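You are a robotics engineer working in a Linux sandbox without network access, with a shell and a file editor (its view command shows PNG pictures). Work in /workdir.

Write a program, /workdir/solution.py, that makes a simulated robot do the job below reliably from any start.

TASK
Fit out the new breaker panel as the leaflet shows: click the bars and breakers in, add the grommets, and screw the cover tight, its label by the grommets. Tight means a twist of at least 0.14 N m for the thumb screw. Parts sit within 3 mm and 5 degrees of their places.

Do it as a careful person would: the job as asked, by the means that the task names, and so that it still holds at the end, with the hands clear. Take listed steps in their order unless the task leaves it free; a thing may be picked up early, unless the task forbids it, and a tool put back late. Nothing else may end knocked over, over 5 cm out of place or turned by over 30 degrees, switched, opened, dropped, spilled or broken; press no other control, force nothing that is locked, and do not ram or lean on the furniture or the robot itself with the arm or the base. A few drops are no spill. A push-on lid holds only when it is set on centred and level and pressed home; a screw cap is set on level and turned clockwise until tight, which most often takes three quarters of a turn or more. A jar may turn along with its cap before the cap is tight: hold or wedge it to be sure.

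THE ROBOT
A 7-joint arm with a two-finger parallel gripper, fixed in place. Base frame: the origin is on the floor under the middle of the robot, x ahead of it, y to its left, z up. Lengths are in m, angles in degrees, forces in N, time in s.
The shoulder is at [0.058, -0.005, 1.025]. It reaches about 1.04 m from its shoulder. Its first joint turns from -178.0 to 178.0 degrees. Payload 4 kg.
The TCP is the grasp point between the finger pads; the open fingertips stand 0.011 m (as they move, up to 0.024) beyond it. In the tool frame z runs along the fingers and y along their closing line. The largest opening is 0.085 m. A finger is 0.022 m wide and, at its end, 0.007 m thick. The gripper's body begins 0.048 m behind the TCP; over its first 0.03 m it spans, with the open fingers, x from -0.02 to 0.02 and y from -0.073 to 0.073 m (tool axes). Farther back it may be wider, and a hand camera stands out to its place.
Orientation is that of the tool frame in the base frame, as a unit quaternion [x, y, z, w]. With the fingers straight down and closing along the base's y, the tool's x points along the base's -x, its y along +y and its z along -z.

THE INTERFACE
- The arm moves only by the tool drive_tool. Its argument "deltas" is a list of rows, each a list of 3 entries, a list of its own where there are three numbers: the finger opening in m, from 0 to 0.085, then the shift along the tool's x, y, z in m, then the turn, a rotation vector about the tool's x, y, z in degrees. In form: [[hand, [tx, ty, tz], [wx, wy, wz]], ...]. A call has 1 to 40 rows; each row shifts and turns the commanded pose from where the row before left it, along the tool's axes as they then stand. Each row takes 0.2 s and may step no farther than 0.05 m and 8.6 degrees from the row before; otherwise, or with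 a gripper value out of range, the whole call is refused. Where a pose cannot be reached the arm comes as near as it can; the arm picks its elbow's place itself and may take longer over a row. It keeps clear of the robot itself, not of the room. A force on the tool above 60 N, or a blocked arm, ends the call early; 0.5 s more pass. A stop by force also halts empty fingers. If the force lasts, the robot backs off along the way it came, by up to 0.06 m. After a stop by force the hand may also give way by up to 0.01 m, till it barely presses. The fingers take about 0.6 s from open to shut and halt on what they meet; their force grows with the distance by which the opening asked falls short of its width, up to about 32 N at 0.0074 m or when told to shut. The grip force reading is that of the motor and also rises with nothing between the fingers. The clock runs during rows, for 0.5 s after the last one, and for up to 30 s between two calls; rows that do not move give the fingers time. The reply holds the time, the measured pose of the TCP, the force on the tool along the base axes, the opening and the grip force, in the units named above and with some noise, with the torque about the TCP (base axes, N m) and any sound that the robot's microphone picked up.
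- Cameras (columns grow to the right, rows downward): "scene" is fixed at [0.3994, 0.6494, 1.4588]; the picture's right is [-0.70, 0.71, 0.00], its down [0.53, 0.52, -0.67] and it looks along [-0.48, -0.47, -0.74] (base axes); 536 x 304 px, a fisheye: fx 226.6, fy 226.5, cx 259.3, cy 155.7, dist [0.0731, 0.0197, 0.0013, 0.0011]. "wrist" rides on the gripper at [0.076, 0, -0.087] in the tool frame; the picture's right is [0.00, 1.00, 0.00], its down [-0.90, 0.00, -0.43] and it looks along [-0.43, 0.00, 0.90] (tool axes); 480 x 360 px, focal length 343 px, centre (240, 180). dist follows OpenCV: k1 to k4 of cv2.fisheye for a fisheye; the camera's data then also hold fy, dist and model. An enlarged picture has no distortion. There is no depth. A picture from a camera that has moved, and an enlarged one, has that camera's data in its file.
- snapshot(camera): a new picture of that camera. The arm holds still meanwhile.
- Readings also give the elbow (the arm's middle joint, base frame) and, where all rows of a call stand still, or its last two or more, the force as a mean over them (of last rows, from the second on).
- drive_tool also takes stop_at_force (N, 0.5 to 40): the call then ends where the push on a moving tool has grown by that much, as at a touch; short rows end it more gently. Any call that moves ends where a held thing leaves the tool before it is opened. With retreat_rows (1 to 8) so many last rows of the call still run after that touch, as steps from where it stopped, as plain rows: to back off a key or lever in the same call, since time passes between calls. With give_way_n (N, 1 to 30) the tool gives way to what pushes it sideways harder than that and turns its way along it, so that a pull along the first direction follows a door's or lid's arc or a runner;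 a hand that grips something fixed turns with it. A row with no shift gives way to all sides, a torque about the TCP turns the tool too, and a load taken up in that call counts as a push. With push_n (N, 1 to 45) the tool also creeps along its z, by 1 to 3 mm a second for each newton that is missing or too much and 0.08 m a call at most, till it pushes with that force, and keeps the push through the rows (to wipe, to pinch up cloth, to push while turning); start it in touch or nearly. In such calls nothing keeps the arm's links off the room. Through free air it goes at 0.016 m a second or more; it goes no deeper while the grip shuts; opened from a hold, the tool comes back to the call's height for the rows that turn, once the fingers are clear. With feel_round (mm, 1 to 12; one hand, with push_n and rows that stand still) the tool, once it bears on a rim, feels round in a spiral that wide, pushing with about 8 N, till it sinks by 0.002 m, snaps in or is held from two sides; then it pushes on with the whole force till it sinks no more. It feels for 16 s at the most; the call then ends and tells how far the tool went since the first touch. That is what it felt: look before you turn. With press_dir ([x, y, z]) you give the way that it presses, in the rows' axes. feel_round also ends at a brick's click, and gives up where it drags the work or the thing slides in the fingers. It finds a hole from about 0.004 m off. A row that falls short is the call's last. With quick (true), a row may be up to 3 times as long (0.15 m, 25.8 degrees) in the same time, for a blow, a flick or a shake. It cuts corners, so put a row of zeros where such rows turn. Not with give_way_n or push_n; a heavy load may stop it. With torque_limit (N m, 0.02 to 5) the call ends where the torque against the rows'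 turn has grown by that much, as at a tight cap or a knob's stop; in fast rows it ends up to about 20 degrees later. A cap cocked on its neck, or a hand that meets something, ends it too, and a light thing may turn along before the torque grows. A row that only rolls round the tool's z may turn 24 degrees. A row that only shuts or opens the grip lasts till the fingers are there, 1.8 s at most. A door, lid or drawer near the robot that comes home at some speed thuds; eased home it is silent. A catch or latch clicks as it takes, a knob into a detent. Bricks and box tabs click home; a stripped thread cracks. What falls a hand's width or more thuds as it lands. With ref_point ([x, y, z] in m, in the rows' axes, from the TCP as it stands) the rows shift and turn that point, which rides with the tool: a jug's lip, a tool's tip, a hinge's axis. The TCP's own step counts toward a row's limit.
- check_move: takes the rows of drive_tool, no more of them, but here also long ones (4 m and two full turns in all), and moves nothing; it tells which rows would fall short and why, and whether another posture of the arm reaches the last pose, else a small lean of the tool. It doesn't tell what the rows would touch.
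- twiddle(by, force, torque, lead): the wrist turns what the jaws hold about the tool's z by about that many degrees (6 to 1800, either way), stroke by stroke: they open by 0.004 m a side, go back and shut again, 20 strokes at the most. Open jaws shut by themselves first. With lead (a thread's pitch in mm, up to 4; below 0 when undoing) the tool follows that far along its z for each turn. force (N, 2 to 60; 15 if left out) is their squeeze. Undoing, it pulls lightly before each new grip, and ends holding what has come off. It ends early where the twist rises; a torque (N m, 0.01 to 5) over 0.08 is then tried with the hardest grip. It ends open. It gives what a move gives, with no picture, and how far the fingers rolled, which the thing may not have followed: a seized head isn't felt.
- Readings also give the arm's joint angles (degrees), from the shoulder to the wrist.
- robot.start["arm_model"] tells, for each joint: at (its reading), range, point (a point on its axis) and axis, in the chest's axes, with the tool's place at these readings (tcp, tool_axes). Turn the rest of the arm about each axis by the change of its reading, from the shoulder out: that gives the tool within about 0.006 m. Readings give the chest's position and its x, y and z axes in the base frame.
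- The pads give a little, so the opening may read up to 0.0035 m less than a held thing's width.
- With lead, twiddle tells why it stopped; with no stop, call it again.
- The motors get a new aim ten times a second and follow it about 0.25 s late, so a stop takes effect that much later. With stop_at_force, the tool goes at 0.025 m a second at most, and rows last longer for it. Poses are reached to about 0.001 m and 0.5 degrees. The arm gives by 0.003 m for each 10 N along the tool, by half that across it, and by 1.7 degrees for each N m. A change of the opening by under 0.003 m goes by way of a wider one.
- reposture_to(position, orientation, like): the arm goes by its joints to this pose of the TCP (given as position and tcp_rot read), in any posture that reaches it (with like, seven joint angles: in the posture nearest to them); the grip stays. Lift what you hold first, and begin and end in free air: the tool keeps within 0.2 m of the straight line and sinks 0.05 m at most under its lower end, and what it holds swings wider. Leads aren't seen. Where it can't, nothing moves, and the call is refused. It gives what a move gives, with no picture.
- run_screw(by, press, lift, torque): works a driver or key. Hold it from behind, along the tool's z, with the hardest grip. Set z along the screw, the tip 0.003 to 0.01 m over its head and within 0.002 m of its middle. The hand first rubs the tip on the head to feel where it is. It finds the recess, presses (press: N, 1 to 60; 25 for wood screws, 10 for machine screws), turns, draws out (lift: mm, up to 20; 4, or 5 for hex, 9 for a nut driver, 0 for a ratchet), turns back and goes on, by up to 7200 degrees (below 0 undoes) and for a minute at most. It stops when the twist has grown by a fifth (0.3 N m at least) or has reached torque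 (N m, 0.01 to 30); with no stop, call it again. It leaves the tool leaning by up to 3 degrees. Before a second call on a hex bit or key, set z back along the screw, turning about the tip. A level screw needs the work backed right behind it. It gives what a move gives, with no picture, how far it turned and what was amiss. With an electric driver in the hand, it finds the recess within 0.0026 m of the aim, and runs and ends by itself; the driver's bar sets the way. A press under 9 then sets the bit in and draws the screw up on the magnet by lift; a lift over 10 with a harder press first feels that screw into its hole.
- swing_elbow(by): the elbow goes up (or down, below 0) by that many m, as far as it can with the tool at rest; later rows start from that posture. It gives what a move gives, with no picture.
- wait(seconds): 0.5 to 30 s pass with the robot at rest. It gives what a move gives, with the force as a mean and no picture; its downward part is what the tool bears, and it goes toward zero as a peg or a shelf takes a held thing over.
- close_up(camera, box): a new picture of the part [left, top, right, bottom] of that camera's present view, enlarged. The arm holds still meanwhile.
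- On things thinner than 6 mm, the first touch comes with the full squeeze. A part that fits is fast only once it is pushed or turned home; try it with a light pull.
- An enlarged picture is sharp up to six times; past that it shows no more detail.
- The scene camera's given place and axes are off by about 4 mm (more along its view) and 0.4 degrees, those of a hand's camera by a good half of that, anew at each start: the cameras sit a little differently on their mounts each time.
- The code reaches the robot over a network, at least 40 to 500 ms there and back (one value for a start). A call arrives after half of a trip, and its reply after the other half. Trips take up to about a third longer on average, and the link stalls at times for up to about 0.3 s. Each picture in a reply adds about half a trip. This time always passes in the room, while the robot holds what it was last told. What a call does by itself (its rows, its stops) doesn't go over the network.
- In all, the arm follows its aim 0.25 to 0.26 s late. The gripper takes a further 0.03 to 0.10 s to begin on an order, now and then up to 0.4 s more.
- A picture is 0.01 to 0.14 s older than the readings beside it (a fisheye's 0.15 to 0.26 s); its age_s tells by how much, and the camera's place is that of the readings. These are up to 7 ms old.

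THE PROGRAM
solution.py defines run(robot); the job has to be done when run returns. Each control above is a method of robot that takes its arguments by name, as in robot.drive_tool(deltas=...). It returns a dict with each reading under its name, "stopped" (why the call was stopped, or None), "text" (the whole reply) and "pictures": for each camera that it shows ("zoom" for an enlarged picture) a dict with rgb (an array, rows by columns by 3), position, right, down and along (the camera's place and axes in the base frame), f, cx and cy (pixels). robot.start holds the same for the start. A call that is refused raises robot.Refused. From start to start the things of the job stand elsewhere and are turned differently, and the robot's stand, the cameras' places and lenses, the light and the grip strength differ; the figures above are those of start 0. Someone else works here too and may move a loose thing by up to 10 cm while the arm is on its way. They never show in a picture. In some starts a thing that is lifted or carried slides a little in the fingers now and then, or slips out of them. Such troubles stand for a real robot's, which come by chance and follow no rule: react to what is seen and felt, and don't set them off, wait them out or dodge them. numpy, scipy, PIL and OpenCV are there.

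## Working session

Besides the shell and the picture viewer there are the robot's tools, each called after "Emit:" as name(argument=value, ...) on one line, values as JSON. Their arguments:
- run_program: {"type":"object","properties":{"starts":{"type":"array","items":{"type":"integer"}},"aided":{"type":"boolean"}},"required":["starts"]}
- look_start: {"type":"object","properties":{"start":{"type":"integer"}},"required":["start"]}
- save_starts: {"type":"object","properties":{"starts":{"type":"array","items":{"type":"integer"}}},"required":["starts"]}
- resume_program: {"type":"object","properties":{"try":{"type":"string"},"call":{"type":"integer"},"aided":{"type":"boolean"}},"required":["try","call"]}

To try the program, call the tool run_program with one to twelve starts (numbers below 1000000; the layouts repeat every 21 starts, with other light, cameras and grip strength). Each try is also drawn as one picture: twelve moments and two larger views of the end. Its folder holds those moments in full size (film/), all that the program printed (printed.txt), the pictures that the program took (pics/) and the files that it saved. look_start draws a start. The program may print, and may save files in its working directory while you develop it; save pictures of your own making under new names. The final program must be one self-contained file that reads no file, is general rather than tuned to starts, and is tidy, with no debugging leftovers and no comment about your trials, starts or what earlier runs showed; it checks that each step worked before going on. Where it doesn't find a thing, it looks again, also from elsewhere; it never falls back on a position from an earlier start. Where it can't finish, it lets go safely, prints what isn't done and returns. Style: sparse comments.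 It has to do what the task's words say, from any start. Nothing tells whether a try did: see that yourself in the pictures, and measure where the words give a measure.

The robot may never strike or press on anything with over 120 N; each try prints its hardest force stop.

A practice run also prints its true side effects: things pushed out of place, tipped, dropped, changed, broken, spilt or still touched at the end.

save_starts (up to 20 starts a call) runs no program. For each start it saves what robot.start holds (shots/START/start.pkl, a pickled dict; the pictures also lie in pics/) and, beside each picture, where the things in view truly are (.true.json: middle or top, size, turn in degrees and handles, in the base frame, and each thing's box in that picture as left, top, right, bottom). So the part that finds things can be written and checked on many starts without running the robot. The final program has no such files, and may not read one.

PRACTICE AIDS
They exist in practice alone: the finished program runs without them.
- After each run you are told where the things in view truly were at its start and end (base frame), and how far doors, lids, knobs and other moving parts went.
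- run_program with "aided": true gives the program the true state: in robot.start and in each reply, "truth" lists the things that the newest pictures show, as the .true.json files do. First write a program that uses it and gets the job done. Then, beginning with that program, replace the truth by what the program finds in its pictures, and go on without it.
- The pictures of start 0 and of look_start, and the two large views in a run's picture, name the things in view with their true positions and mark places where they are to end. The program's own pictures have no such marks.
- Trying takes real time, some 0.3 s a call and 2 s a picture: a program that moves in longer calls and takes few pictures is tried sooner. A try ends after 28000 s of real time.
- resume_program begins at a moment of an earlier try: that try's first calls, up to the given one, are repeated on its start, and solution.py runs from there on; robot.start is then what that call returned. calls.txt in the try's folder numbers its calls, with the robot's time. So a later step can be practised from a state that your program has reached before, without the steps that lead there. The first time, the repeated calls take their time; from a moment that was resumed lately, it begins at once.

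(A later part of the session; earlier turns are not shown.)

```bash
cd /workdir; cat src/c_vision.py
```

```text
# ---------------------------------------------------------------- pictures

# Colour, share, then mean and spread of log red/green, log blue/green and log brightness, all relative to the table.
TONES = np.array([
    (WOOD, 0, 0.2, -0.03, 0.06, -0.60, 0.03, 0.05, 0.30), (WOOD, 0, 0.8, 0.00, 0.00, 0.00, 0.02, 0.03, 0.14),
    (PALE, 0, 0.8, -0.03, 0.03, 0.43, 0.03, 0.04, 0.13), (PALE, 0, 0.2, -0.10, 0.12, 0.42, 0.02, 0.07, 0.10),
    (PALE, 1, 1.0, 0.02, 0.01, -0.67, 0.03, 0.05, 0.18), (GREY, 0, 1.0, -0.13, 0.22, 0.05, 0.02, 0.03, 0.25),
    (GREY, 1, 0.2, -0.22, 0.27, -0.78, 0.06, 0.05, 0.22), (GREY, 1, 0.8, -0.14, 0.23, -0.38, 0.03, 0.04, 0.23),
    (BLACK, 0, 0.2, -0.13, 0.25, -1.33, 0.03, 0.04, 0.27), (BLACK, 0, 0.8, -0.11, 0.21, -0.54, 0.02, 0.03, 0.25),
    (BLACK, 1, 1.0, -0.06, 0.15, -0.95, 0.04, 0.06, 0.22), (RED, 0, 1.0, 0.53, 0.17, -0.15, 0.27, 0.03, 0.30),
    (RED, 1, 1.0, 0.78, 0.12, -0.84, 0.08, 0.05, 0.16), (BLUE, 0, 1.0, -0.27, 0.58, -0.14, 0.07, 0.10, 0.22),
    (BLUE, 1, 1.0, -0.31, 0.64, -0.85, 0.07, 0.06, 0.22), (YELLOW, 0, 1.0, 0.05, -0.67, 0.07, 0.04, 0.19, 0.15),
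    (YELLOW, 1, 1.0, 0.11, -0.83, -0.53, 0.03, 0.16, 0.20), (GREEN, 0, 1.0, -0.48, -0.09, -0.21, 0.08, 0.06, 0.13),
    (GREEN, 1, 1.0, -0.37, 0.06, -0.95, 0.09, 0.08, 0.41), (WHITE, 0, 1.0, -0.11, 0.19, 0.48, 0.02, 0.03, 0.15),
    (WHITE, 1, 1.0, -0.10, 0.15, 0.18, 0.02, 0.04, 0.35), (BRASS, 0, 0.6, 0.00, -0.20, 0.17, 0.04, 0.06, 0.21),
    (BRASS, 0, 0.4, -0.09, 0.00, 0.43, 0.03, 0.13, 0.15), (BRASS, 1, 0.7, 0.13, -0.34, -0.63, 0.03, 0.08, 0.15),
    (BRASS, 1, 0.3, 0.05, -0.15, -0.34, 0.04, 0.09, 0.29), (STEEL, 0, 0.2, -0.18, 0.27, 0.00, 0.04, 0.05, 0.15),
    (STEEL, 0, 0.8, -0.12, 0.21, 0.37, 0.02, 0.03, 0.27), (STEEL, 1, 0.8, -0.02, 0.04, -0.34, 0.02, 0.04, 0.23),
    (STEEL, 1, 0.2, -0.09, 0.16, 0.04, 0.03, 0.04, 0.33), (OTHER, 0, 0.5, -0.10, 0.10, -0.40, 0.25, 0.30, 0.60),
], np.float32)
TABLE_TONE = np.array([0.14, -0.23, 5.15], np.float32)


def camera_pose(picture):
    u, _, v = np.linalg.svd(np.array([picture['right'], picture['down'], picture['along']], float).T)
    return Pose(picture['position'], u @ v)


def tones_of(rgb):
    r, g, b = np.moveaxis(np.log(rgb.astype(np.float32) + 20), -1, 0)
    return np.stack([r - g, b - g, (r + g + b) / 3], -1)


def table_tone(tones, guess):
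    """The commonest wood-like tone of a picture, or the guess where it shows too little wood."""
    tones = tones[::3, ::3].reshape(-1, 3)
    tone = guess
    for spread in ((0.05, 0.07, 0.3), (0.035, 0.05, 0.2), (0.025, 0.035, 0.15), (0.02, 0.03, 0.12)):
        weights = np.exp(-0.5 * (((tones - tone) / spread) ** 2).sum(1))
        if weights.mean() < 0.008:
            return guess
        tone = (weights @ tones / weights.sum()).astype(np.float32)
    return tone


class View:
    """A wrist picture, prepared for matching. Colours and depths are kept at half size."""

    def __init__(self, picture, arm):
        self.arm, self.tool, self.rgb = arm, arm.reading, picture['rgb']
        self.lens = self.tool.inverse() * camera_pose(picture)
        self.f, self.centre = picture['f'], np.array([picture['cx'], picture['cy']]) - 0.5
        self.size = np.array(self.rgb.shape[1::-1])
        self.fingers = hand_shape(arm.width)[:8].at(arm.pose)
        smooth = cv2.GaussianBlur(self.rgb.astype(np.float32), (0, 0), 0.7)
        dx, dy = cv2.Sobel(smooth, -1, 1, 0, scale=1 / 8), cv2.Sobel(smooth, -1, 0, 1, scale=1 / 8)
        xx, xy, yy = (dx * dx).mean(2), (dx * dy).mean(2), (dy * dy).mean(2)
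        field = np.dstack([xx - yy, 2 * xy]) / (xx + yy + (2.5 + 0.025 * smooth.mean(2)) ** 2)[..., None]
        self.field = cv2.resize(field, None, fx=0.5, fy=0.5, interpolation=cv2.INTER_AREA)
        tones = tones_of(cv2.resize(self.rgb, None, fx=0.5, fy=0.5, interpolation=cv2.INTER_AREA))
        self.tone = table_tone(tones, arm.tone)
        odds = np.zeros((OTHER + 1, 2) + tones.shape[:2], np.float32)
        tones = np.moveaxis(tones - self.tone, -1, 0).copy()
        for colour, side, share, *row in TONES:
            z = sum(((tones[i] - row[i]) / row[i + 3]) ** 2 for i in range(3))
            z = np.square(1 / (1 + z / 9))
            odds[int(colour), int(side)] += share / np.prod(row[3:]) * z * z * z
        self.odds = (odds / odds.sum((0, 1))).astype(np.float16)
        self.depth = self.expected = self.world = None

    @property
    def pose(self):
        return Pose(self.tool.p, self.arm.bias @ self.tool.R) * self.lens * self.arm.mount

    def project(self, points):
        q = self.pose.inverse().of(points)
        return q[..., :2] / np.maximum(q[..., 2:], 1e-3) * self.f + self.centre, q[..., 2]

    def rays(self, pixels):
        return np.concatenate([(pixels - self.centre) / self.f, np.ones(pixels.shape[:-1] + (1,))], -1) @ self.pose.R.T

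    def shows(self, points, margin=0):
        pixels, depth = self.project(points)
        return (depth > 0.03) & np.all((pixels >= margin) & (pixels <= self.size - 1 - margin), -1)

    def expect(self, world):
        """Renders what is known, so that only the rest counts as evidence."""
        self.world, eye = world, self.pose.p
        shape = self.odds.shape[2:]
        rays = self.rays(np.dstack(np.meshgrid(np.arange(shape[1]), np.arange(shape[0]))) * 2 + 0.5)
        self.depth, colours = np.full(shape, 9, np.float32), np.full(shape, OTHER)
        solids = Solids.join([world, self.fingers])
        pixels, depth = self.project(solids.corners())
        low = np.where(depth.min(1, keepdims=True) > 0.01, pixels.min(1) // 2, 0)
        high = np.where(depth.min(1, keepdims=True) > 0.01, pixels.max(1) // 2 + 2, self.size)
        low, high = [np.clip(a, 0, shape[::-1]).astype(int) for a in (low, high)]
        for i in np.nonzero((high > low).all(1) & (depth.max(1) > 0))[0]:
            part = np.s_[low[i, 1]:high[i, 1], low[i, 0]:high[i, 0]]
            far = solids.hit(i, eye, rays[part]) * (i < len(world) or 1e-3)
            nearer = far < self.depth[part]
            self.depth[part][nearer], colours[part][nearer] = far[nearer], solids.colour[i]
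        points = rays * self.depth[..., None]
        normals = np.cross(np.gradient(points, axis=0), np.gradient(points, axis=1))
        self.labels = colours * 2 + (np.abs(unit(normals)[..., 2]) < 0.6)
        self.expected = np.where(colours == OTHER, 0.3, 0).astype(np.float32)
        for label in np.unique(self.labels):
            near = cv2.dilate((self.labels == label).astype(np.uint8), np.ones((3, 3)))
            self.expected = np.maximum(self.expected, near * self.odds[label // 2, label % 2])
        self.depth[[0, -1]], self.depth[:, [0, -1]] = 0, 0
        return self

    def gain(self, colour):
        """By how much each pixel looks more like a top or a side of this colour than like what is expected there."""
        return np.clip(np.log((self.odds[colour].astype(np.float32) + 0.005) / (self.expected + 0.012)) / 2.5, -1, 1)

    def outline(self, shape, pose):
        """The shape's edge rows that the picture can show, moved onto the rounding of the edges."""
        rows, eye = shape.edges, pose.inverse().of(self.pose.p)
        a, b = [np.sum((eye - rows[:, :3]) * rows[:, i:i + 3], 1) for i in (6, 9)]
        seen = np.where(rows[:, 12] > 0, a * b < 0, np.maximum(a, b) > 0.01) & self.shows(pose.of(rows[:, :3]), 4)
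        others = Solids.join([shape.solids.at(pose), self.fingers] + [self.world] * (self.world is not None))
        seen[seen] = ~others.blocks(self.pose.p, pose.of(rows[seen, :3]), 0.001)
        rows, a, b = rows[seen], a[seen, None], b[seen, None]
        n, m = rows[:, 6:9], rows[:, 9:12]
        out = unit(np.where(a * b < 0, n * np.abs(b) + m * np.abs(a), n + m))
        rows[:, :3] += shape.bevel * (out - n - m) * (np.sum(n * m, 1, keepdims=True) < 0.5)
        return rows

    def match(self, rows, pose, reach):
        """For each edge row, the plane through the eye that holds the picture's edge, and its strength.
        Over a long reach the rows first vote on one shift for all."""
        points = pose.of(rows[:, :3])
        pixels, depth = self.project(points)
        along = unit(self.project(points + rows[:, 3:6] @ pose.R.T * 1e-4)[0] - pixels)
        across = along[:, ::-1] * [1, -1]
        scale = self.f / np.median(depth)
        spread, leap = max(min(reach, 0.0015) * scale, 0.9), int(reach * scale * 1.3) * (reach > 0.002)
        steps = np.arange(-int(2 * spread + 1.5 * leap) - 3, int(2 * spread + 1.5 * leap) + 4)
        grid = pixels[:, None, None] + steps[:, None, None] * across[:, None, None] \
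            + np.array([-1.5, 0, 1.5])[:, None] * along[:, None, None]
        grid = grid.reshape(len(rows), -1, 2).astype(np.float32)
        profile = cv2.remap(self.rgb, grid, None, cv2.INTER_LINEAR, borderMode=cv2.BORDER_REPLICATE)
        profile = profile.reshape(len(rows), -1, 3, 3).mean(2)
        slope = np.sqrt(((profile[:, 2:] - profile[:, :-2]) ** 2).mean(-1))
        left, mid, right = slope[:, :-2], slope[:, 1:-1], slope[:, 2:]
        offsets = steps[2:-2] + 0.5 * (left - right) / np.minimum(left - 2 * mid + right, -1e-6)
        strength = mid / (mid + 10 + 0.1 * profile[:, 2:-2].mean(-1)) * ((mid >= left) & (mid > right))
        index, shift = np.arange(len(rows)), 0
        if leap:
            votes = cv2.GaussianBlur(strength, (0, 1), 0.5 + 0.0004 * scale)
            shifts = np.array(list(itertools.product(np.linspace(-leap, leap, 2 * min(leap, 12) + 1), repeat=2)))
            sums = votes[index, (shifts @ across.T).round().astype(int) - steps[2]].sum(1)
            shift = across @ shifts[np.argmax(sums * (1 - 0.05 * (shifts ** 2).sum(1) / leap ** 2))][:, None]
        best = index, np.argmax(strength * np.exp(-0.5 * ((offsets - shift) / spread) ** 2), 1)
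        found = pixels + np.clip(offsets[best], steps[0], steps[-1])[:, None] * across
        return points, unit(np.cross(self.rays(found), self.rays(found + along))), strength[best], depth / self.f


FLAT, FREE = (0.01, 0.01, 1e-5, 1e-5, 1e-5, 0.2), (0.01, 0.01, 0.01, 0.2, 0.2, 0.2)


def align(shape, pose, views, slack, reaches=(3, 2, 1.5, 1, 0.7, 0.5), axes=EYE, calibrate=False):
    """Fits the pose to the pictures' edges, held back by slack (m, rad); also tells how well each edge point fits."""
    outlines = [(view, view.outline(shape, pose)) for view in views]
    outlines = [(view, rows) for view, rows in outlines if len(rows) > 3]
    if not outlines:
        return pose, np.zeros(1)
    arm = views[0].arm
    prior = np.diag(np.r_[slack, (0.003,) * 3 + (0.005,) * 6 if calibrate else ()] ** -2.0)
    for part in np.s_[:3, :3], np.s_[3:6, 3:6]:
        prior[part] = axes @ prior[part] @ axes.T
    total = np.zeros(len(prior))
    if calibrate:
        total[6:] = np.r_[arm.mount.p, np.radians(turn_vector([arm.mount.R, arm.bias])).ravel()]
    for reach in np.array(reaches) * MM:
        H, g, fits = prior, prior @ total, []
        middle = pose.of(shape.middle)
        for view, rows in outlines:
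            points, normals, strength, grain = view.match(rows, pose, reach)
            eye = view.pose
            miss = np.sum(normals * (points - eye.p), 1)
            J = np.c_[normals, np.cross(points - middle, normals)]
            if calibrate:
                J = np.c_[J, -normals @ eye.R, -np.cross(points - eye.p, normals) @ eye.R,
                          -np.cross(points - view.tool.p, normals)]
            weights = strength ** 2 / (1 + (miss / np.maximum(0.7 * reach, 0.6 * grain)) ** 2) ** 2 / (grain + 0.0005) ** 2
            H, g = H + J.T * weights @ J, g + J.T @ (weights * miss)
            fits.append(np.minimum(2.2 * strength, 1) * np.exp(-0.5 * (miss / (0.7 * grain + 0.0004)) ** 2))
        step = -np.linalg.solve(H, g)
        total += step
        R = turn(np.degrees(step[3:6]))
        pose = Pose(middle + step[:3] + R @ (pose.p - middle), R @ pose.R)
        if calibrate:
            arm.mount = arm.mount * Pose(step[6:9], turn(np.degrees(step[9:12])))
            arm.bias = turn(np.degrees(step[12:])) @ arm.bias
    return pose, np.concatenate(fits)


class Evidence:
    """Scores many poses of one shape against some pictures."""

    def __init__(self, shape, views, random):
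        self.shape, self.views, self.random = shape, views, random
        self.gains = [np.array([view.gain(c) for c in shape.colours]) for view in views]

    def pixels(self, view, seen, points):
        q = points.astype(np.float32) @ transposed(seen.R).astype(np.float32) + seen.p[:, None].astype(np.float32)
        scale = np.float32(view.f / 2) / np.maximum(q[..., 2], np.float32(0.01))
        height, width = view.depth.shape
        u = np.clip(q[..., 0] * scale + np.float32(view.centre[0] / 2 + 0.25), 0, width - 1).astype(np.int32)
        v = np.clip(q[..., 1] * scale + np.float32(view.centre[1] / 2 + 0.25), 0, height - 1).astype(np.int32)
        index = v * width + u
        return index, q[..., 2] < view.depth.ravel()[index] + np.float32(0.003), q

    def terms(self, poses, count):
        """Colour evidence, area seen, edge evidence and edge length seen."""
        shape = self.shape
        skin, edges = shape.skin[:count], shape.edges[:count]
        layer = 2 * np.searchsorted(shape.colours, skin[:, 7]) + (poses.R[:, 2] @ skin[:, 3:6].T < 0.6)
        share = skin[:, 6] * shape.skin[:, 6].sum() / skin[:, 6].sum()
        result = np.zeros((4, len(poses)))
        for view, gains in zip(self.views, self.gains):
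            seen = view.pose.inverse() * poses
            n = np.nonzero(view.shows(poses.of([shape.middle])[:, 0], -shape.radius * view.f / 0.25))[0]
            seen = seen[n]
            eye = seen.inverse().p
            far = np.linalg.norm(eye, axis=1)[:, None]

            def facing(rows, i):
                return (eye @ rows[:, i:i + 3].T - np.sum(rows[:, :3] * rows[:, i:i + 3], 1)) / far

            index, free, _ = self.pixels(view, seen, skin[:, :3])
            area = np.maximum(facing(skin, 3), 0) * free
            result[0, n] += (gains.ravel()[index + layer[n] * view.depth.size] * area) @ share
            result[1, n] += area @ share
            index, free, q = self.pixels(view, seen, edges[:, :3])
            a, b = facing(edges, 6), facing(edges, 9)
            free = free * np.where(a * b < 0, 1, (a > 0) * (edges[:, 12] == 0) * 0.7)
            t = edges[:, 3:6].astype(np.float32) @ transposed(seen.R).astype(np.float32)
            du, dv = t[..., 0] * q[..., 2] - q[..., 0] * t[..., 2], t[..., 1] * q[..., 2] - q[..., 1] * t[..., 2]
            field = view.field.reshape(-1, 2)[index]
            agree = (field[..., 0] * (dv * dv - du * du) - 2 * field[..., 1] * du * dv) / (du * du + dv * dv + 1e-12)
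            length = shape.step * len(shape.edges) / len(edges)
            result[2, n] += (agree * free).sum(1) * length
            result[3, n] += free.sum(1) * length
        return result

    def score(self, poses, count=None):
        colour, _, edge, length = self.terms(poses, count)
        return colour + (edge - 0.15 * length) * 1.5 * self.shape.step

    def guesses(self, count, turns, floor, within):
        """Poses that put a random telling point of the shape on a random pixel of its colour."""
        shape, random, poses = self.shape, self.random, []
        anchors = shape.skin[shape.skin[:, 7] == shape.key]
        maps = []
        for view, gains in zip(self.views, self.gains):
            gain = cv2.blur(gains[shape.colours.index(shape.key)].max(0), (2, 2)) * (view.depth > 0.01)
            v, u = np.nonzero(gain > 0.3)
            rays = view.rays(np.c_[u, v] * 2 + 0.5)
            keep = within(view.pose.p + rays * ((floor.level + 0.03 - view.pose.p[2]) / rays[:, 2])[:, None])
            maps.append((rays[keep], gain[v, u][keep] ** 2 / view.f ** 2))
        whole = sum(weights.sum() for _, weights in maps)
        for view, (rays, weights) in zip(self.views, maps):
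            n = int(count * weights.sum() / (whole + 1e-12))
            if n:
                rays, R = rays[random.choice(len(rays), n, p=weights / weights.sum())], turns(n)
                rows = anchors[random.integers(len(anchors), size=(n, 5))]
                facing = -np.einsum('nki,nji,nj->nk', rows[..., 3:6], R, rays) + random.random((n, 5))
                arm = np.einsum('nij,nj->ni', R, rows[np.arange(n), facing.argmax(1), :3])
                height = floor.level - (R[:, 2] @ shape.corners.T).min(1) + floor.spread * random.random(n)
                reach = (height + arm[:, 2] - view.pose.p[2]) / rays[:, 2]
                poses.append(Pose(view.pose.p + rays * reach[:, None] - arm, R))
        return floor.drop(shape, Pose.join(poses)) if poses else None

    def climb(self, poses, floor, tumble):
        """Improves each pose by random steps that grow smaller."""
        shape, random, n, tries = self.shape, self.random, len(poses), 36
        for size in (1, 0.8, 0.6, 0.45, 0.3, 0.2, 0.13, 0.08) * (1 + tumble):
            trial = poses[np.repeat(np.arange(n), tries)]
            spin = random.normal(size=(n * tries, 3)) * [tumble, tumble, 1] * size * min(1.5 / shape.radius ** 0.7, 14)
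            spin[1::tries] = 0, 0, 180
            shift = random.normal(size=(n * tries, 3)) * size * (0.002 + 0.16 * shape.corners.std(0))
            spin[::tries], shift[::tries], shift[1::tries] = 0, 0, 0
            spin[2::3] *= 0.2
            R = turn(spin) @ trial.R
            middle = trial.of([shape.middle])[:, 0] + np.einsum('nij,nj->ni', trial.R, shift)
            trial = floor.drop(shape, Pose(middle - R @ shape.middle, R))
            scores = self.score(trial, 110 if size > 0.25 else 260).reshape(n, tries)
            poses = trial[np.arange(n) * tries + scores.argmax(1)]
        return poses, scores.max(1)

    def search(self, turns, floor, within, count=3000, keep=8, tumble=False):
        """The likeliest poses, the best first."""
        poses = self.guesses(count, turns, floor, within)
        if poses is None:
            return []
        poses = poses[np.argsort(-self.score(poses, 70))[:400]]
        middles, chosen = poses.of([self.shape.middle])[:, 0], []
        for i in range(len(poses)):
            close = np.linalg.norm(middles[chosen] - middles[i], axis=1) < 0.5 * self.shape.radius + 0.005
            alike = self.shape.apart(poses.R[chosen], poses.R[i]) < 25
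            if not (close & alike).any() and close.sum() < 2 + 4 * tumble and len(chosen) < keep:
                chosen.append(i)
        poses, scores = self.climb(poses[chosen], floor, tumble)
        return [poses[i] for i in np.argsort(-scores) if scores[i] > 0]


class Floor:
    """Where a thing comes to rest: on a level, or on the known solids over it."""

    def __init__(self, level, solids=None, centre=None):
        self.level, self.spread, self.heights = level, 0, None
        if solids is not None:
            self.corner = centre[:2] - 0.4
            grid = np.dstack(np.meshgrid(*[np.arange(400) * 0.002 + c for c in self.corner], indexing='ij'))
            self.heights = np.full(grid.shape[:2], level)
            for i, corners in enumerate(solids.corners()):
                low, high = [np.clip((a[:2] - self.corner) / 0.002, 0, 400).astype(int)
                             for a in (corners.min(0), corners.max(0) + 0.002)]
                part, eye = np.s_[low[0]:high[0], low[1]:high[1]], np.r_[corners.mean(0)[:2], level + 50]
                rays = (np.dstack([grid[part], np.full(grid[part].shape[:2], level)]) - eye) / 50
                self.heights[part] = np.maximum(self.heights[part], eye[2] - solids.hit(i, eye, rays))
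            self.heights, self.spread = cv2.erode(self.heights, np.ones((2, 2))), 0.06

    def drop(self, shape, poses):
        lift = self.level - (poses.R[:, 2] @ shape.corners.T).min(1)
        if self.heights is not None:
            points = poses.of(shape.skin[:200, :3])
            cells = np.clip((points[..., :2] - self.corner) / 0.002 + 1, 0, 399).astype(int)
            lift = np.maximum(lift, (self.heights[cells[..., 0], cells[..., 1]] - points[..., 2]).max(1) + poses.p[:, 2])
        return Pose(np.c_[poses.p[:, :2], lift], poses.R)
```

```bash
cd /workdir; cat src/d_arm.py src/e_scene.py
```

```text
# ---------------------------------------------------------------- arm

DOWN = np.diag([-1.0, 1.0, -1.0])
STILL = [0.0, 0.0, 0.0]


class Arm:
    """Turns poses into rows and keeps track of the commanded pose."""

    def __init__(self, robot):
        self.robot, start = robot, robot.start
        self.mount, self.bias, self.tone = Pose(), EYE, TABLE_TONE
        self.read(start)
        self.aim, self.opening = self.pose, 0.085
        points = np.array(start['arm_model']['point']) + start['chest position']
        self.shoulder = np.r_[points[0, :2], points[1, 2]]
        self.upper, self.fore = np.linalg.norm(points[3] - points[1]), np.linalg.norm(points[5] - points[3])
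        self.wrist = np.linalg.norm(points[5] - start['position']) - 0.002
        self.lens = self.pose.inverse() * camera_pose(start['pictures']['wrist'])

    @property
    def pose(self):
        return Pose(self.reading.p, self.bias @ self.reading.R)

    def read(self, reply):
        self.reading = Pose(reply['position'], Rotation.from_quat(reply['tcp_rot']).as_matrix())
        self.width, self.joints = reply['gripper_width'], np.array(reply['joint angles'])
        self.force = np.array(reply.get('mean force', reply['wrist_force']))
        self.stopped, self.heard = reply['stopped'] or '', str(reply.get('heard', ''))

    def posture(self, poses):
        """Joint angles with the elbow up, and the shoulder's distance from the wrist."""
        x, z = poses.R[..., 0], poses.R[..., 2]
        w = poses.p - z * self.wrist - self.shoulder
        span, a, b = np.linalg.norm(w, axis=-1), self.upper, self.fore
        bend = np.degrees(np.arccos(np.clip((span ** 2 - a * a - b * b) / (2 * a * b), -1, 1)))
        lift = between(w, UP) - np.degrees(np.arccos(np.clip((a * a + span ** 2 - b * b) / (2 * a * span), -1, 1)))
        pan = np.degrees(np.arctan2(w[..., 1], w[..., 0]))
        frame = about(2, pan) @ about(1, lift + bend)
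        v = np.einsum('...i,...ij->...j', z, frame)
        twist, pitch = np.degrees(np.arctan2(v[..., 1], v[..., 0])), between(v, UP)
        v = np.einsum('...i,...ij->...j', -x, frame @ about(2, twist) @ about(1, pitch))
        roll = -np.degrees(np.arctan2(v[..., 1], v[..., 0]))
        return np.stack([pan, lift, 0 * pan, bend, -twist, pitch, roll], -1), span

    def strain(self, poses):
        """0 for an easy pose, over 1 for one out of reach."""
        q, span = self.posture(poses)
        full = self.upper + self.fore
        terms = [(span - full + 0.036) / 0.03, (q[..., 3] - 122) / 16, (q[..., 5] - 100) / 13, (28 - q[..., 5]) / 18,
                 (np.abs(q[..., 4]) - 85) / 35, (np.abs(q[..., 6]) - 135) / 27, (2 - q[..., 1]) / 25]
        return np.maximum(np.max(terms, 0), 0)

    def drawn_in(self, poses, span):
        """The poses, moved level toward the shoulder where the wrist would be farther from it than the span."""
        w = poses.p - poses.R[..., 2] * self.wrist - self.shoulder
        span = np.maximum(span, self.upper + self.fore - 0.008)
        excess = np.maximum(np.hypot(w[:, 0], w[:, 1]) - np.sqrt(np.maximum(span ** 2 - w[:, 2] ** 2, 0)), 0)
        return poses.moved(-unit(w * [1, 1, 0]) * excess[:, None])

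    def line(self, start, end, count):
        """Poses from start to end, rolling the way that the last joint allows."""
        lean = swing(start.R[:, 2], end.R[:, 2])
        rest = (turn(lean) @ start.R).T @ end.R
        roll = np.degrees(np.arctan2(rest[1, 0], rest[0, 0]))
        t = np.linspace(0, 1, 13)

        def at(t, roll):
            return Pose(start.p + np.outer(t, end.p - start.p), turn(np.outer(t, lean)) @ start.R @ about(2, t * roll))

        last = np.unwrap(self.posture(at(t, roll))[0][:, 6], period=360)
        if abs(last[-1]) > 180 and abs(roll) > 20:
            roll -= 360 * np.sign(roll)
        return self.drawn_in(at(np.linspace(0, 1, count + 1), roll), self.posture(Pose.stack([start, end]))[1].max())

    def route(self, stops, start=None, step=0.045, angle=8.2):
        """The poses that the rows lead through, the start first."""
        poses = [Pose.stack([start or self.aim])]
        for end in stops:
            begin = poses[-1][-1]
            rough = self.line(begin, end, 12)
            turned = angle_of(transposed(rough.R[:-1]) @ rough.R[1:]).max() * 12
            count = int(max(12 * np.linalg.norm(np.diff(rough.p, axis=0), axis=1).max() / step, turned / angle)) + 1
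            poses.append(self.line(begin, end, count)[1:])
        return Pose.join(poses)

    def follow(self, route, settle=0, **options):
        """Drives along a route that begins at the commanded pose; True if nothing stopped it."""
        steps, heard = route[:-1].inverse() * route[1:], ''
        rows = [[self.opening, shift.tolist(), twist.tolist()] for shift, twist in zip(steps.p, turn_vector(steps.R))]
        rows += [[self.opening, STILL, STILL]] * settle
        for first in range(0, len(rows), 40):
            self.read(self.robot.drive_tool(deltas=rows[first:first + 40], **options))
            heard = self.heard = heard + self.heard
            if self.stopped:
                self.aim = self.pose
                return False
        self.aim = route[-1]
        if np.linalg.norm(self.force) < 7 and not options:
            off = self.pose.p - self.aim.p
            if np.linalg.norm(off) > 0.006 or angle_of(self.pose.R @ self.aim.R.T) > 3:
                self.aim, self.stopped = self.pose, 'fell short'
                return False
            self.aim = Pose(self.aim.p + 0.25 * off, turn(0.25 * turn_vector(self.pose.R @ self.aim.R.T)) @ self.aim.R)
        return True

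    def move(self, *stops, step=0.045, angle=8.2, settle=0, **options):
        return self.follow(self.route(stops, step=step, angle=angle), settle, **options)

    def home_in(self, target, within=0.0004, tries=5):
        """Corrects the tool's pose by its readings, in free air."""
        for _ in range(tries):
            off, twist = target.p - self.pose.p, turn_vector(target.R @ self.pose.R.T)
            if np.linalg.norm(off * [1, 1, 0.5]) < within and np.linalg.norm(twist) < 900 * within:
                break
            self.aim = self.pose
            if not self.move(Pose(self.pose.p + 0.7 * off, turn(0.7 * twist) @ self.pose.R), step=0.01, settle=1):
                return False
        self.aim = self.pose
        return True

    def hold_still(self, rows=2):
        self.read(self.robot.drive_tool(deltas=[[self.opening, STILL, STILL]] * rows))

    def feel_down(self, force, width):
        """Presses straight down and feels round for a way in."""
        self.read(self.robot.drive_tool(deltas=[[self.opening, STILL, STILL]] * 3, push_n=force, feel_round=width,
                                        press_dir=(self.pose.R.T @ -UP).tolist()))
        self.aim = self.pose

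    def grip(self, opening):
        self.opening = float(np.clip(opening, 0, 0.085))
        self.hold_still(1)

    def reposture(self, pose):
        like = self.posture(pose)[0]
        try:
            self.read(self.robot.reposture_to(position=pose.p.tolist(), like=like.tolist(),
                                              orientation=Rotation.from_matrix(pose.R).as_quat().tolist()))
        except self.robot.Refused:
            return False
        self.aim = self.pose if self.stopped else pose
        return not self.stopped

    def picture(self, target=None, size=None):
        """A wrist picture, or an enlarged one of size metres about the target."""
        if target is not None:
            q = (self.pose * self.lens * self.mount).inverse().of(target)
            info = self.robot.start['pictures']['wrist']
            full = np.array(info['rgb'].shape[1::-1], float)
            half = full / 2 * np.clip(size / q[2] * info['f'] / full[1], 0.2, 1)
            centre = np.clip(q[:2] / q[2] * info['f'] + [info['cx'], info['cy']], half, full - half)
            if half[0] < 0.42 * full[0]:
                box = np.r_[centre - half, centre + half].round().astype(int).tolist()
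                return View(self.robot.close_up(camera='wrist', box=box)['pictures']['zoom'], self)
        return View(self.robot.snapshot(camera='wrist')['pictures']['wrist'], self)

    def viewpoint(self, target, distance, heading, lean=0, roll=0):
        """The tool's pose for a camera that looks at the target, leaning from plumb toward heading."""
        tool = about(2, heading + 180) @ DOWN
        level = turn(swing((tool @ self.lens.R)[:, 2], -UP)) @ tool
        R = turn(about(2, heading)[:, 1] * -lean) @ about(2, roll) @ level
        return Pose(target - (R @ self.lens.R)[:, 2] * distance - R @ self.lens.p, R)


# ---------------------------------------------------------------- looking round

TABLE_HEIGHT = 0.74
STOCK = ((LEAFLET, 1), (COVER, 1), (STRIP, 1), (DOUBLE, 1), (RED_20, 3), (BLUE_15, 3), (YELLOW_GF, 2), (MAIN, 1),
         (GROUND_BAR, 1), (NEUTRAL_BAR, 1), (GROMMET, 3), (SCREW, 4), (REST, 2))
FIXTURES = (LEAFLET, STRIP, REST)
UNSEEN_PARTS = Solids.of([(-650, 650, -275, 400, 0, 90)])
UNSEEN_LEAFLET = Solids.of([(-330, 380, 105, 400, 0, 130), (-330, 380, 170, 400, 0, 270)])
RISES = np.array([0, 6, 13, 21, 30, 40, 52, 66, 82, 100, 125, 155, 190, 240, 300]) * MM
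TOUR = ((-380, 100, 420), (-380, -120, 420), (-100, -170, 360), (150, -170, 360), (430, -100, 450), (430, 50, 450))
WIDE_TOUR = tuple((x, y, 340) for y, xs in ((-170, range(-520, 521, 208)), (20, range(520, -521, -208)), (230, (-520, -320, 480)))
                  for x in xs)


class Failure(Exception):
    """The job cannot go on."""


class Mishap(Exception):
    """A step went wrong, and another try may mend it."""


class Thing:
    """pose is None while it is lost; last is where to look first."""

    def __init__(self, shape):
        self.shape, self.pose, self.last, self.views = shape, None, None, []
        self.placed = self.fast = False

    @property
    def middle(self):
        return self.pose.of(self.shape.middle)

    def lose(self):
        if self.pose is not None and not self.fast:
            self.last, self.pose, self.placed, self.views = self.middle, None, False, []


class Sighting:
    """A pose fitted to pictures, and how well they bear it out."""

    def __init__(self, evidence, pose, slack, reaches):
        shape = evidence.shape
        self.pose, fits = align(shape, pose, evidence.views, slack, reaches)
        colour, self.area, edge, length = evidence.terms(Pose.stack([self.pose]), None)[:, 0]
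        self.fit, self.colour, self.edge = fits.mean(), colour / (self.area + 1e-9), edge / (length + 1e-9)
        self.merit = np.sum(fits - 0.4) / len(shape.edges) + 0.5 * colour / shape.skin[:, 6].sum()
        self.share = len(fits) / len(shape.edges)
        coloured = self.colour > (-0.3 if shape in FIXTURES and self.edge > 0.6 else 0.05)
        self.sound = self.fit > 0.58 and self.edge > 0.28 and self.share > 0.2 and coloured


class Scout:
    """Knows where things are, and moves the hand among them."""

    def __init__(self, robot):
        self.arm, self.random = Arm(robot), np.random.default_rng(1)
        self.panel, self.table, self.surveyed = None, TABLE_HEIGHT, False
        self.things = [Thing(shape) for shape, count in STOCK for _ in range(count)]

    def known(self, *without):
        return [thing for thing in self.things if thing.pose is not None and thing not in without]

    def solids(self, *without):
        if self.panel is None:
            return Solids.of([(-2000, 2000, -2000, 2000, 0, self.table / MM + 150)])
        fixed = [PANEL.solids, BENCH] + [UNSEEN_PARTS] * (not self.surveyed) + [UNSEEN_LEAFLET] * (self.things[0].pose is None)
        return Solids.join([Solids.join(fixed).at(self.panel)] + [t.shape.solids.at(t.pose) for t in self.known(*without)])

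    def scenery(self, *without):
        return Solids.join([PANEL.looks.at(self.panel), BENCH.at(self.panel)]
                           + [t.shape.looks.at(t.pose) for t in self.known(*without)])

    def on_panel(self, x, y, z=0):
        return self.panel.of(np.array([x, y, z]) * MM)

    def from_edge(self, points):
        """How far points are inside the bench's outline."""
        top = BENCH[:1].at(self.panel)
        return (top.half[0] - np.abs((points - top.centre[0]) @ top.R[0]))[..., :2].min(-1)

    def passable(self, route, body, world, margin):
        """Whether the route is in reach and keeps the margin; straight over its ends, their own room will do."""
        strain = self.arm.strain(route)
        if strain.max() > max(1, strain[0] + 0.05):
            return False
        gap = gaps(body, route, world, margin + MM).min(1)
        sweep = np.linalg.norm(np.diff(route.of(body.centre)[..., :2], axis=0), axis=-1).min(1)
        gone = np.r_[0, np.cumsum(sweep + 0.0004 * angle_of(transposed(route.R[:-1]) @ route.R[1:]))]
        wanted = np.minimum(margin, np.minimum(gap[0] + 0.4 * gone, gap[-1] + 0.4 * (gone[-1] - gone)))
        return bool(np.all(gap >= wanted - 3e-4))

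    def arch(self, stops, body, world, margin, spread):
        """A way along the stops, lifted no higher than it takes to clear the world."""
        arm = self.arm
        legs = [arm.route([b], a, 0.02, 8)[1:] for a, b in zip(stops, stops[1:])]
        base, corners = Pose.join([Pose.stack(stops[:1])] + legs), np.cumsum([len(leg) for leg in legs])
        spans, z = arm.posture(base)[1], base.p[:, 2].copy()
        waiting, needs = np.arange(len(base)), np.full(len(base), -np.inf)
        for rise in RISES:
            clear = gaps(body, arm.drawn_in(base[waiting].raised(rise), spans[waiting]), world, margin + MM).min(1) > margin
            needs[waiting[clear]] = z[waiting[clear]] + rise if rise else -np.inf
            waiting = waiting[~clear]
            if not len(waiting):
                break
        else:
            return None
        z, bends = np.maximum(z, maximum_filter1d(needs, spread)), [0]
        while bends[-1] < len(z) - 1:
            slopes = (z[bends[-1] + 1:] - z[bends[-1]]) / np.arange(1, len(z) - bends[-1])
            bends.append(bends[-1] + 1 + np.nonzero(slopes > slopes.max() - 1e-6)[0][-1])
        index = np.union1d(bends, corners)
        lifted = arm.drawn_in(base[index].moved(np.outer(np.interp(index, bends, z[bends]) - base.p[index, 2], UP)), spans[index])
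        return [lifted[i] for i in range(len(index)) if i or z[0] > base.p[0, 2]] + stops[-1:] * int(z[-1] > base.p[-1, 2])

    def way(self, end, body, world, margin=0.015, start=None, laden=False):
        """The stops of a short and clear way, or None."""
        arm, start = self.arm, start or self.arm.aim
        half, plans = arm.line(start, end, 2)[1], [[start, end], [start, start.backed(0.05), end.backed(0.05), end]]
        for radius, turns in itertools.product((0.66, 0.56, 0.46), ([half.R], [plumb(half.R)], [plumb(start.R), plumb(end.R)])):
            hub = np.r_[arm.shoulder[:2] + unit((half.p - arm.shoulder)[:2]) * radius, half.p[2]]
            plans.append([start] + [Pose(hub, R) for R in turns] + [end])

        def length(stops):
            poses = Pose.stack(stops)
            overboard = max(0.05 - self.from_edge(poses.p[1:]).min(), 0) if laden else 0
            return np.linalg.norm(np.diff(poses.p, axis=0), axis=1).sum() + 0.01 * len(stops) + 10 * overboard

        if self.passable(arm.route([end], start, 0.01, 4), body, world, margin):
            return [end]
        for plan, spread in itertools.product(sorted(plans, key=length), (3, 11)):
            stops = self.arch(plan, body, world, margin + 0.004, spread)
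            if stops and self.passable(arm.route(stops, start, 0.01, 4), body, world, margin):
                return stops
        return None

    def travel(self, end, settle=2):
        """Takes the empty hand to a pose."""
        arm = self.arm
        for _ in range(3):
            stops = self.way(end, hand_shape(max(arm.opening, arm.width)), self.solids())
            if stops is None:
                return False
            if arm.move(*stops, settle=settle):
                return True
            log('travel stopped', arm.stopped)
            if arm.stopped != 'fell short':
                arm.move(arm.aim.backed(0.02).raised(0.01))
        return False

    def viewpoints(self, target, distance, leans, others=()):
        """Clear poses that look at the target, the handiest and most unlike the other views first."""
        arm = self.arm
        poses = Pose.stack([arm.viewpoint(target, distance, heading, lean, roll) for lean in leans
                            for heading in range(0, 360, 30) for roll in range(0, 360 if lean else 1, 45)])
        strain, world = arm.strain(poses), self.solids()
        room = gaps(hand_shape(arm.opening), poses, world, 0.04).min(1)
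        keep = (strain < 0.7) & (room > 0.016)
        poses, cost = poses[keep], (strain + 20 * (0.04 - room))[keep]
        eyes = (poses * arm.lens).p
        cost += np.linalg.norm(poses.p - arm.aim.p, axis=1) + angle_of(poses.R @ arm.aim.R.T) / 150
        cost += np.abs(arm.posture(poses)[0][:, 6] - arm.joints[6]) / 400
        for view in others:
            cost += 1.5 * np.maximum(1 - between(eyes - target, view.pose.p - target) / 45, 0)
        cost += [3 * (world.distances(np.linspace(target + UP * 0.012, eye, 12)[2:]).min() < 0.002) for eye in eyes]
        return [poses[i] for i in np.argsort(cost)]

    def look_at(self, target, distance, leans=(15, 30), others=(), size=None):
        for extra in (0, 0.07, 0.15):
            for pose in self.viewpoints(target, distance + extra, leans + (40, 50) * (extra > 0), others)[:4]:
                if self.travel(pose):
                    return self.arm.picture(target if size else None, size)
        return self.arm.picture()

    def unfold(self):
        """Brings the arm into the elbow-up posture that the plans assume."""
        arm = self.arm
        heading = np.degrees(np.arctan2(*(arm.pose.p - arm.shoulder)[1::-1]))
        pose = self.overview(np.clip(heading, -35, 15))
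        if abs(arm.joints[2]) > 8 and abs(arm.joints[0] - heading) > 90 or not arm.move(pose):
            arm.reposture(pose)
        if abs(arm.joints[2]) > 8:
            arm.reposture(pose)

    def overview(self, heading):
        return self.arm.viewpoint(np.r_[about(2, heading)[:2, 0] * 0.66, self.table], 0.52, heading, 12)

    def fit_panel(self, views):
        for view in views:
            view.expect(Solids.of([(-3000, 3000, -3000, 3000, 0, self.table / MM, WOOD)]))
        found = Evidence(PANEL, views, self.random).search(
            lambda n: about(2, self.random.uniform(0, 360, n)), Floor(self.table), lambda p: p[:, 0] > 0.1, 5000)
        slack = (0.01, 0.01, 0.003, 0.005, 0.005, 0.1)
        fits = [align(PANEL, pose, views, slack, (8, 5, 3, 2, 1.5, 1)) for pose in found[:3]]
        if not fits:
            return None, 0
        best = max(fits, key=lambda fit: fit[1].mean())[0]
        fits += [align(PANEL, best * Pose([x * PITCH * MM, 0, 0]), views, slack, (4, 3, 2, 1)) for x in (-1, -0.5, 0.5, 1)]
        return max(((pose, fit.mean()) for pose, fit in fits), key=lambda fit: fit[1])

    def find_panel(self):
        arm = self.arm
        self.unfold()
        here = np.degrees(np.arctan2(*arm.pose.p[1::-1]))
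        for heading in sorted((-35, 15), key=lambda h: abs(h - here)) + [-10, -60, 40, -85, 65]:
            self.travel(self.overview(heading))
            view = arm.picture()
            pose, fit = self.fit_panel([view])
            log('panel fit', fit)
            if fit > 0.6 and view.shows(pose.of(PANEL.corners)).mean() > 0.7:
                self.panel, arm.tone = pose, view.tone
                views = self.calibrate(view)
                if views:
                    return views
                self.panel, self.table, arm.mount, arm.bias = None, TABLE_HEIGHT, Pose(), EYE
        raise Failure("the panel's box was not found")

    def calibrate(self, first):
        """Measures the box and the camera's seat on the hand together, from unlike views."""
        arm, views = self.arm, [first]
        for _ in range(5):
            poses = self.viewpoints(self.on_panel(0, 0, 40), 0.31, (10, 25, 38), views)
            unlike = [min(angle_of(pose.R @ view.tool.R.T) for view in views) for pose in poses]
            for i in sorted(range(len(poses)), key=lambda i: i / len(poses) - min(unlike[i], 80) / 60)[:6]:
                if self.travel(poses[i], settle=3):
                    views.append(arm.picture())
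                    break
        slack = (0.01, 0.01, 0.003, 0.002, 0.002, 0.1)
        for reaches in ((10, 7, 5, 4, 3, 3), (3, 2, 1.5, 1, 0.7, 0.5, 0.5)):
            pose, fit = align(PANEL, self.panel, views, slack, reaches, calibrate=True)
            self.panel = Pose(pose.p, about(2, pose.yaw))
        self.table, arm.tone = self.panel.p[2] - 0.0004, np.median([view.tone for view in views], 0)
        log('calibrated', fit.mean(), self.panel.p, self.panel.yaw, arm.mount.p * 1000, turn_vector(arm.mount.R), turn_vector(arm.bias))
        arm.aim = arm.pose
        return views if fit.mean() > 0.72 else None

    def evidence(self, shape, views, *without):
        world = self.scenery(*without)
        return Evidence(shape, [view.expect(world) for view in views], self.random)

    def slack(self, shape, pose):
        if shape in (COVER, LEAFLET) or abs(pose.of(shape.corners)[:, 2].min() - self.table) > 1e-4:
            return FREE
        return (0.01, 0.01, 0.003) + FLAT[3:] if shape is SCREW and pose.R[2, 2] > 0.99 else FLAT

    def sight(self, evidence, pose, twins=()):
        """The best fit of the shape near the pose, or near a turn of it that looks much the same."""
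        shape, slack = evidence.shape, self.slack(evidence.shape, pose)
        found = [Sighting(evidence, pose, slack, (12, 8, 5, 4) * (shape in (COVER, LEAFLET)) + (3, 2, 1.5, 1, 0.7))]
        for R in twins:
            twin = shape.turned(found[0].pose, R)
            if slack is not FREE:
                twin = shape.resting(*twin.of(shape.middle)[:2], self.table, twin.R)
            found.append(Sighting(evidence, twin, slack, (2, 1.5, 1, 0.7)))
        return max(found, key=lambda sighting: sighting.merit)

    def take_stock(self, views):
        """Looks in the pictures for all that is not found yet, standing as it is set out; gives the doubtful spots."""
        doubts = []
        for shape, _ in STOCK:
            wanted = [thing for thing in self.things if thing.shape is shape and thing.pose is None]
            if not wanted:
                continue
            evidence, spread = self.evidence(shape, views), 6 if shape in FIXTURES else 180
            poses = evidence.search(lambda n: about(2, self.panel.yaw + self.random.uniform(-spread, spread, n)) @ shape.rests[0],
                                    Floor(self.table + 0.012 * (shape is COVER)), lambda p: self.from_edge(p) > -0.03,
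                                    1500 * len(wanted) + 1000, 3 * len(wanted) + 2)
            found = [self.sight(evidence, pose, [R for R in shape.twins if R[2, 2] > 0.9]) for pose in poses]
            for seen in sorted(found, key=lambda seen: -seen.merit):
                log(' stock', shape.name, self.panel.inverse().of(seen.pose.p) / MM, seen.fit, seen.colour, seen.edge, seen.merit, seen.share, self.intrusion(shape, seen.pose) / MM, len(wanted) and seen.sound and seen.merit > 0.2 and self.intrusion(shape, seen.pose) < 0.004)
                if wanted and seen.merit > 0.1 and self.intrusion(shape, seen.pose) < 0.004:
                    if seen.sound and seen.merit > 0.2:
                        wanted.pop(0).pose = seen.pose
                    elif seen.fit > 0.45 and seen.colour > 0.1 and shape not in FIXTURES:
                        doubts.append((shape, seen.pose.of(shape.middle)))
        return doubts

    def intrusion(self, shape, pose, *without):
        """How deep the shape would stand in the box or in a known thing; screws stand in the strip and in the corners."""
        others = [PANEL.solids.at(self.panel)] + [thing.shape.solids.at(thing.pose) for thing in self.known(*without)]
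        return -gaps(shape.solids[:1] if shape is SCREW else shape.solids, Pose.stack([pose]), Solids.join(others)).min()

    def lost(self):
        return [thing for thing in self.things if thing.pose is None and thing.shape not in FIXTURES]

    def clear_up(self, doubts):
        for shape, spot in doubts[:5]:
            if any(thing.shape is shape for thing in self.lost()):
                self.take_stock(self.look_twice(spot, 0.2 + shape.radius))

    def survey(self):
        views = self.find_panel()
        views += [self.look_at(self.on_panel(x, y), distance * MM) for x, y, distance in TOUR]
        views.append(self.look_at(self.on_panel(0, 200, 150), 0.42, (40, 50)))
        self.clear_up(self.take_stock(views))
        for first in range(0, len(WIDE_TOUR), 3):
            if self.lost():
                more = [self.look_at(self.on_panel(x, y), distance * MM, (10, 20))
                        for x, y, distance in WIDE_TOUR[first:first + 3]]
                self.clear_up(self.take_stock(views[:6] + more))
        self.surveyed = True

    def any_turns(self, shape, flat):
        def turns(n):
            R = about(2, self.random.uniform(0, 360, n)) @ shape.rests[self.random.integers(len(shape.rests), size=n)]
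            return R if flat else turn(self.random.normal(size=(n, 3)) * [25, 25, 0]) @ R
        return turns

    def hunt(self, thing, views, centre, radius):
        """Sightings of a thing that may lie in any way, on the bench or on other things; the best first."""
        shape, evidence = thing.shape, self.evidence(thing.shape, views, thing)

        def within(points):
            return np.linalg.norm((points - centre)[:, :2], axis=1) < radius

        heaps = Floor(self.table, self.solids(thing), centre)
        poses = evidence.search(self.any_turns(shape, True), Floor(self.table), within, 5000, 8)[:3]
        poses += evidence.search(self.any_turns(shape, False), heaps, within, 8000, 10, tumble=True)[:4]
        found = [self.sight(evidence, shape.levelled(pose, self.table) or pose, shape.twins) for pose in poses]
        log(*[f'\n    hunt {shape.name} {fmt(self.panel.inverse().of(seen.pose.of(shape.middle)) / MM)} {fmt(seen.pose.R[2])} {fmt(np.array([seen.fit, seen.colour, seen.edge, seen.merit, seen.share]) * 100)} {fmt(self.intrusion(shape, seen.pose, thing) / MM)}' for seen in found])
        return sorted((seen for seen in found if self.intrusion(shape, seen.pose, thing) < 0.004), key=lambda seen: -seen.merit)

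    def look_twice(self, target, distance):
        first = self.look_at(target, distance, (15, 25))
        return [first, self.look_at(target, distance, (15, 25), [first])]

    def review(self, views, centre, radius, *without):
        """Gives up the places of things near the centre that the pictures no longer bear out."""
        for thing in self.known(*without):
            if thing.shape not in FIXTURES and not thing.fast and np.linalg.norm(thing.middle - centre) < radius \
                    and any(view.shows(thing.middle, 25) for view in views):
                seen = Sighting(self.evidence(thing.shape, views, thing), thing.pose, FLAT, (3, 2, 1.5, 1))
                log(' review', thing.shape.name, len(views), seen.share, seen.fit, seen.colour, seen.edge, (seen.pose.p - thing.pose.p) / MM)
                if seen.share > 0.2 * len(views) and seen.fit < 0.42 and seen.edge < 0.2:
                    thing.lose()

    def seek(self, thing):
        """Finds a lost thing: first round where it was, then all over the bench."""
        self.arm.grip(0.085)
        shape, big = thing.shape, thing.shape.radius
        spots = [np.r_[thing.last[:2], self.table + 0.03]] * 2 if thing.last is not None else []
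        for spot in spots + [self.on_panel(x, y, 30) for x, y, _ in WIDE_TOUR]:
            views = self.look_twice(spot, 0.3 + big)
            self.review(views, spot, 0.25)
            for rough in self.hunt(thing, views, spot, 0.2)[:2]:
                if rough.fit > 0.5 and rough.colour > 0.1 and rough.share > 0.1:
                    thing.pose = rough.pose
                    views = self.look_twice(thing.middle, 0.17 + big)
                    found = self.hunt(thing, views, thing.middle, 0.03 + big)
                    found.append(self.sight(self.evidence(shape, views, thing), rough.pose, shape.twins))
                    best = max(found, key=lambda seen: seen.merit)
                    thing.pose, thing.views = best.pose if best.sound else None, views
                    if best.sound:
                        keep(self, 'found', views[-1], shape, best.pose)
                        return
        raise Failure(f'a {shape.name} is nowhere to be found')

    def measure(self, thing):
        """Measures a thing from two sides."""
        views = self.look_twice(thing.middle, 0.2 + thing.shape.radius)
        seen = self.sight(self.evidence(thing.shape, views, thing), thing.pose)
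        log(' measure', thing.shape.name, seen.fit, seen.colour, seen.edge, (seen.pose.p - thing.pose.p) @ self.panel.R / MM, turn_vector(seen.pose.R @ thing.pose.R.T) @ self.panel.R)
        keep(self, 'measure', views[-1], thing.shape, seen.pose)
        if not seen.sound:
            thing.lose()
            raise Mishap(f'the {thing.shape.name} is not where it was')
        thing.pose, thing.views = seen.pose, views
```

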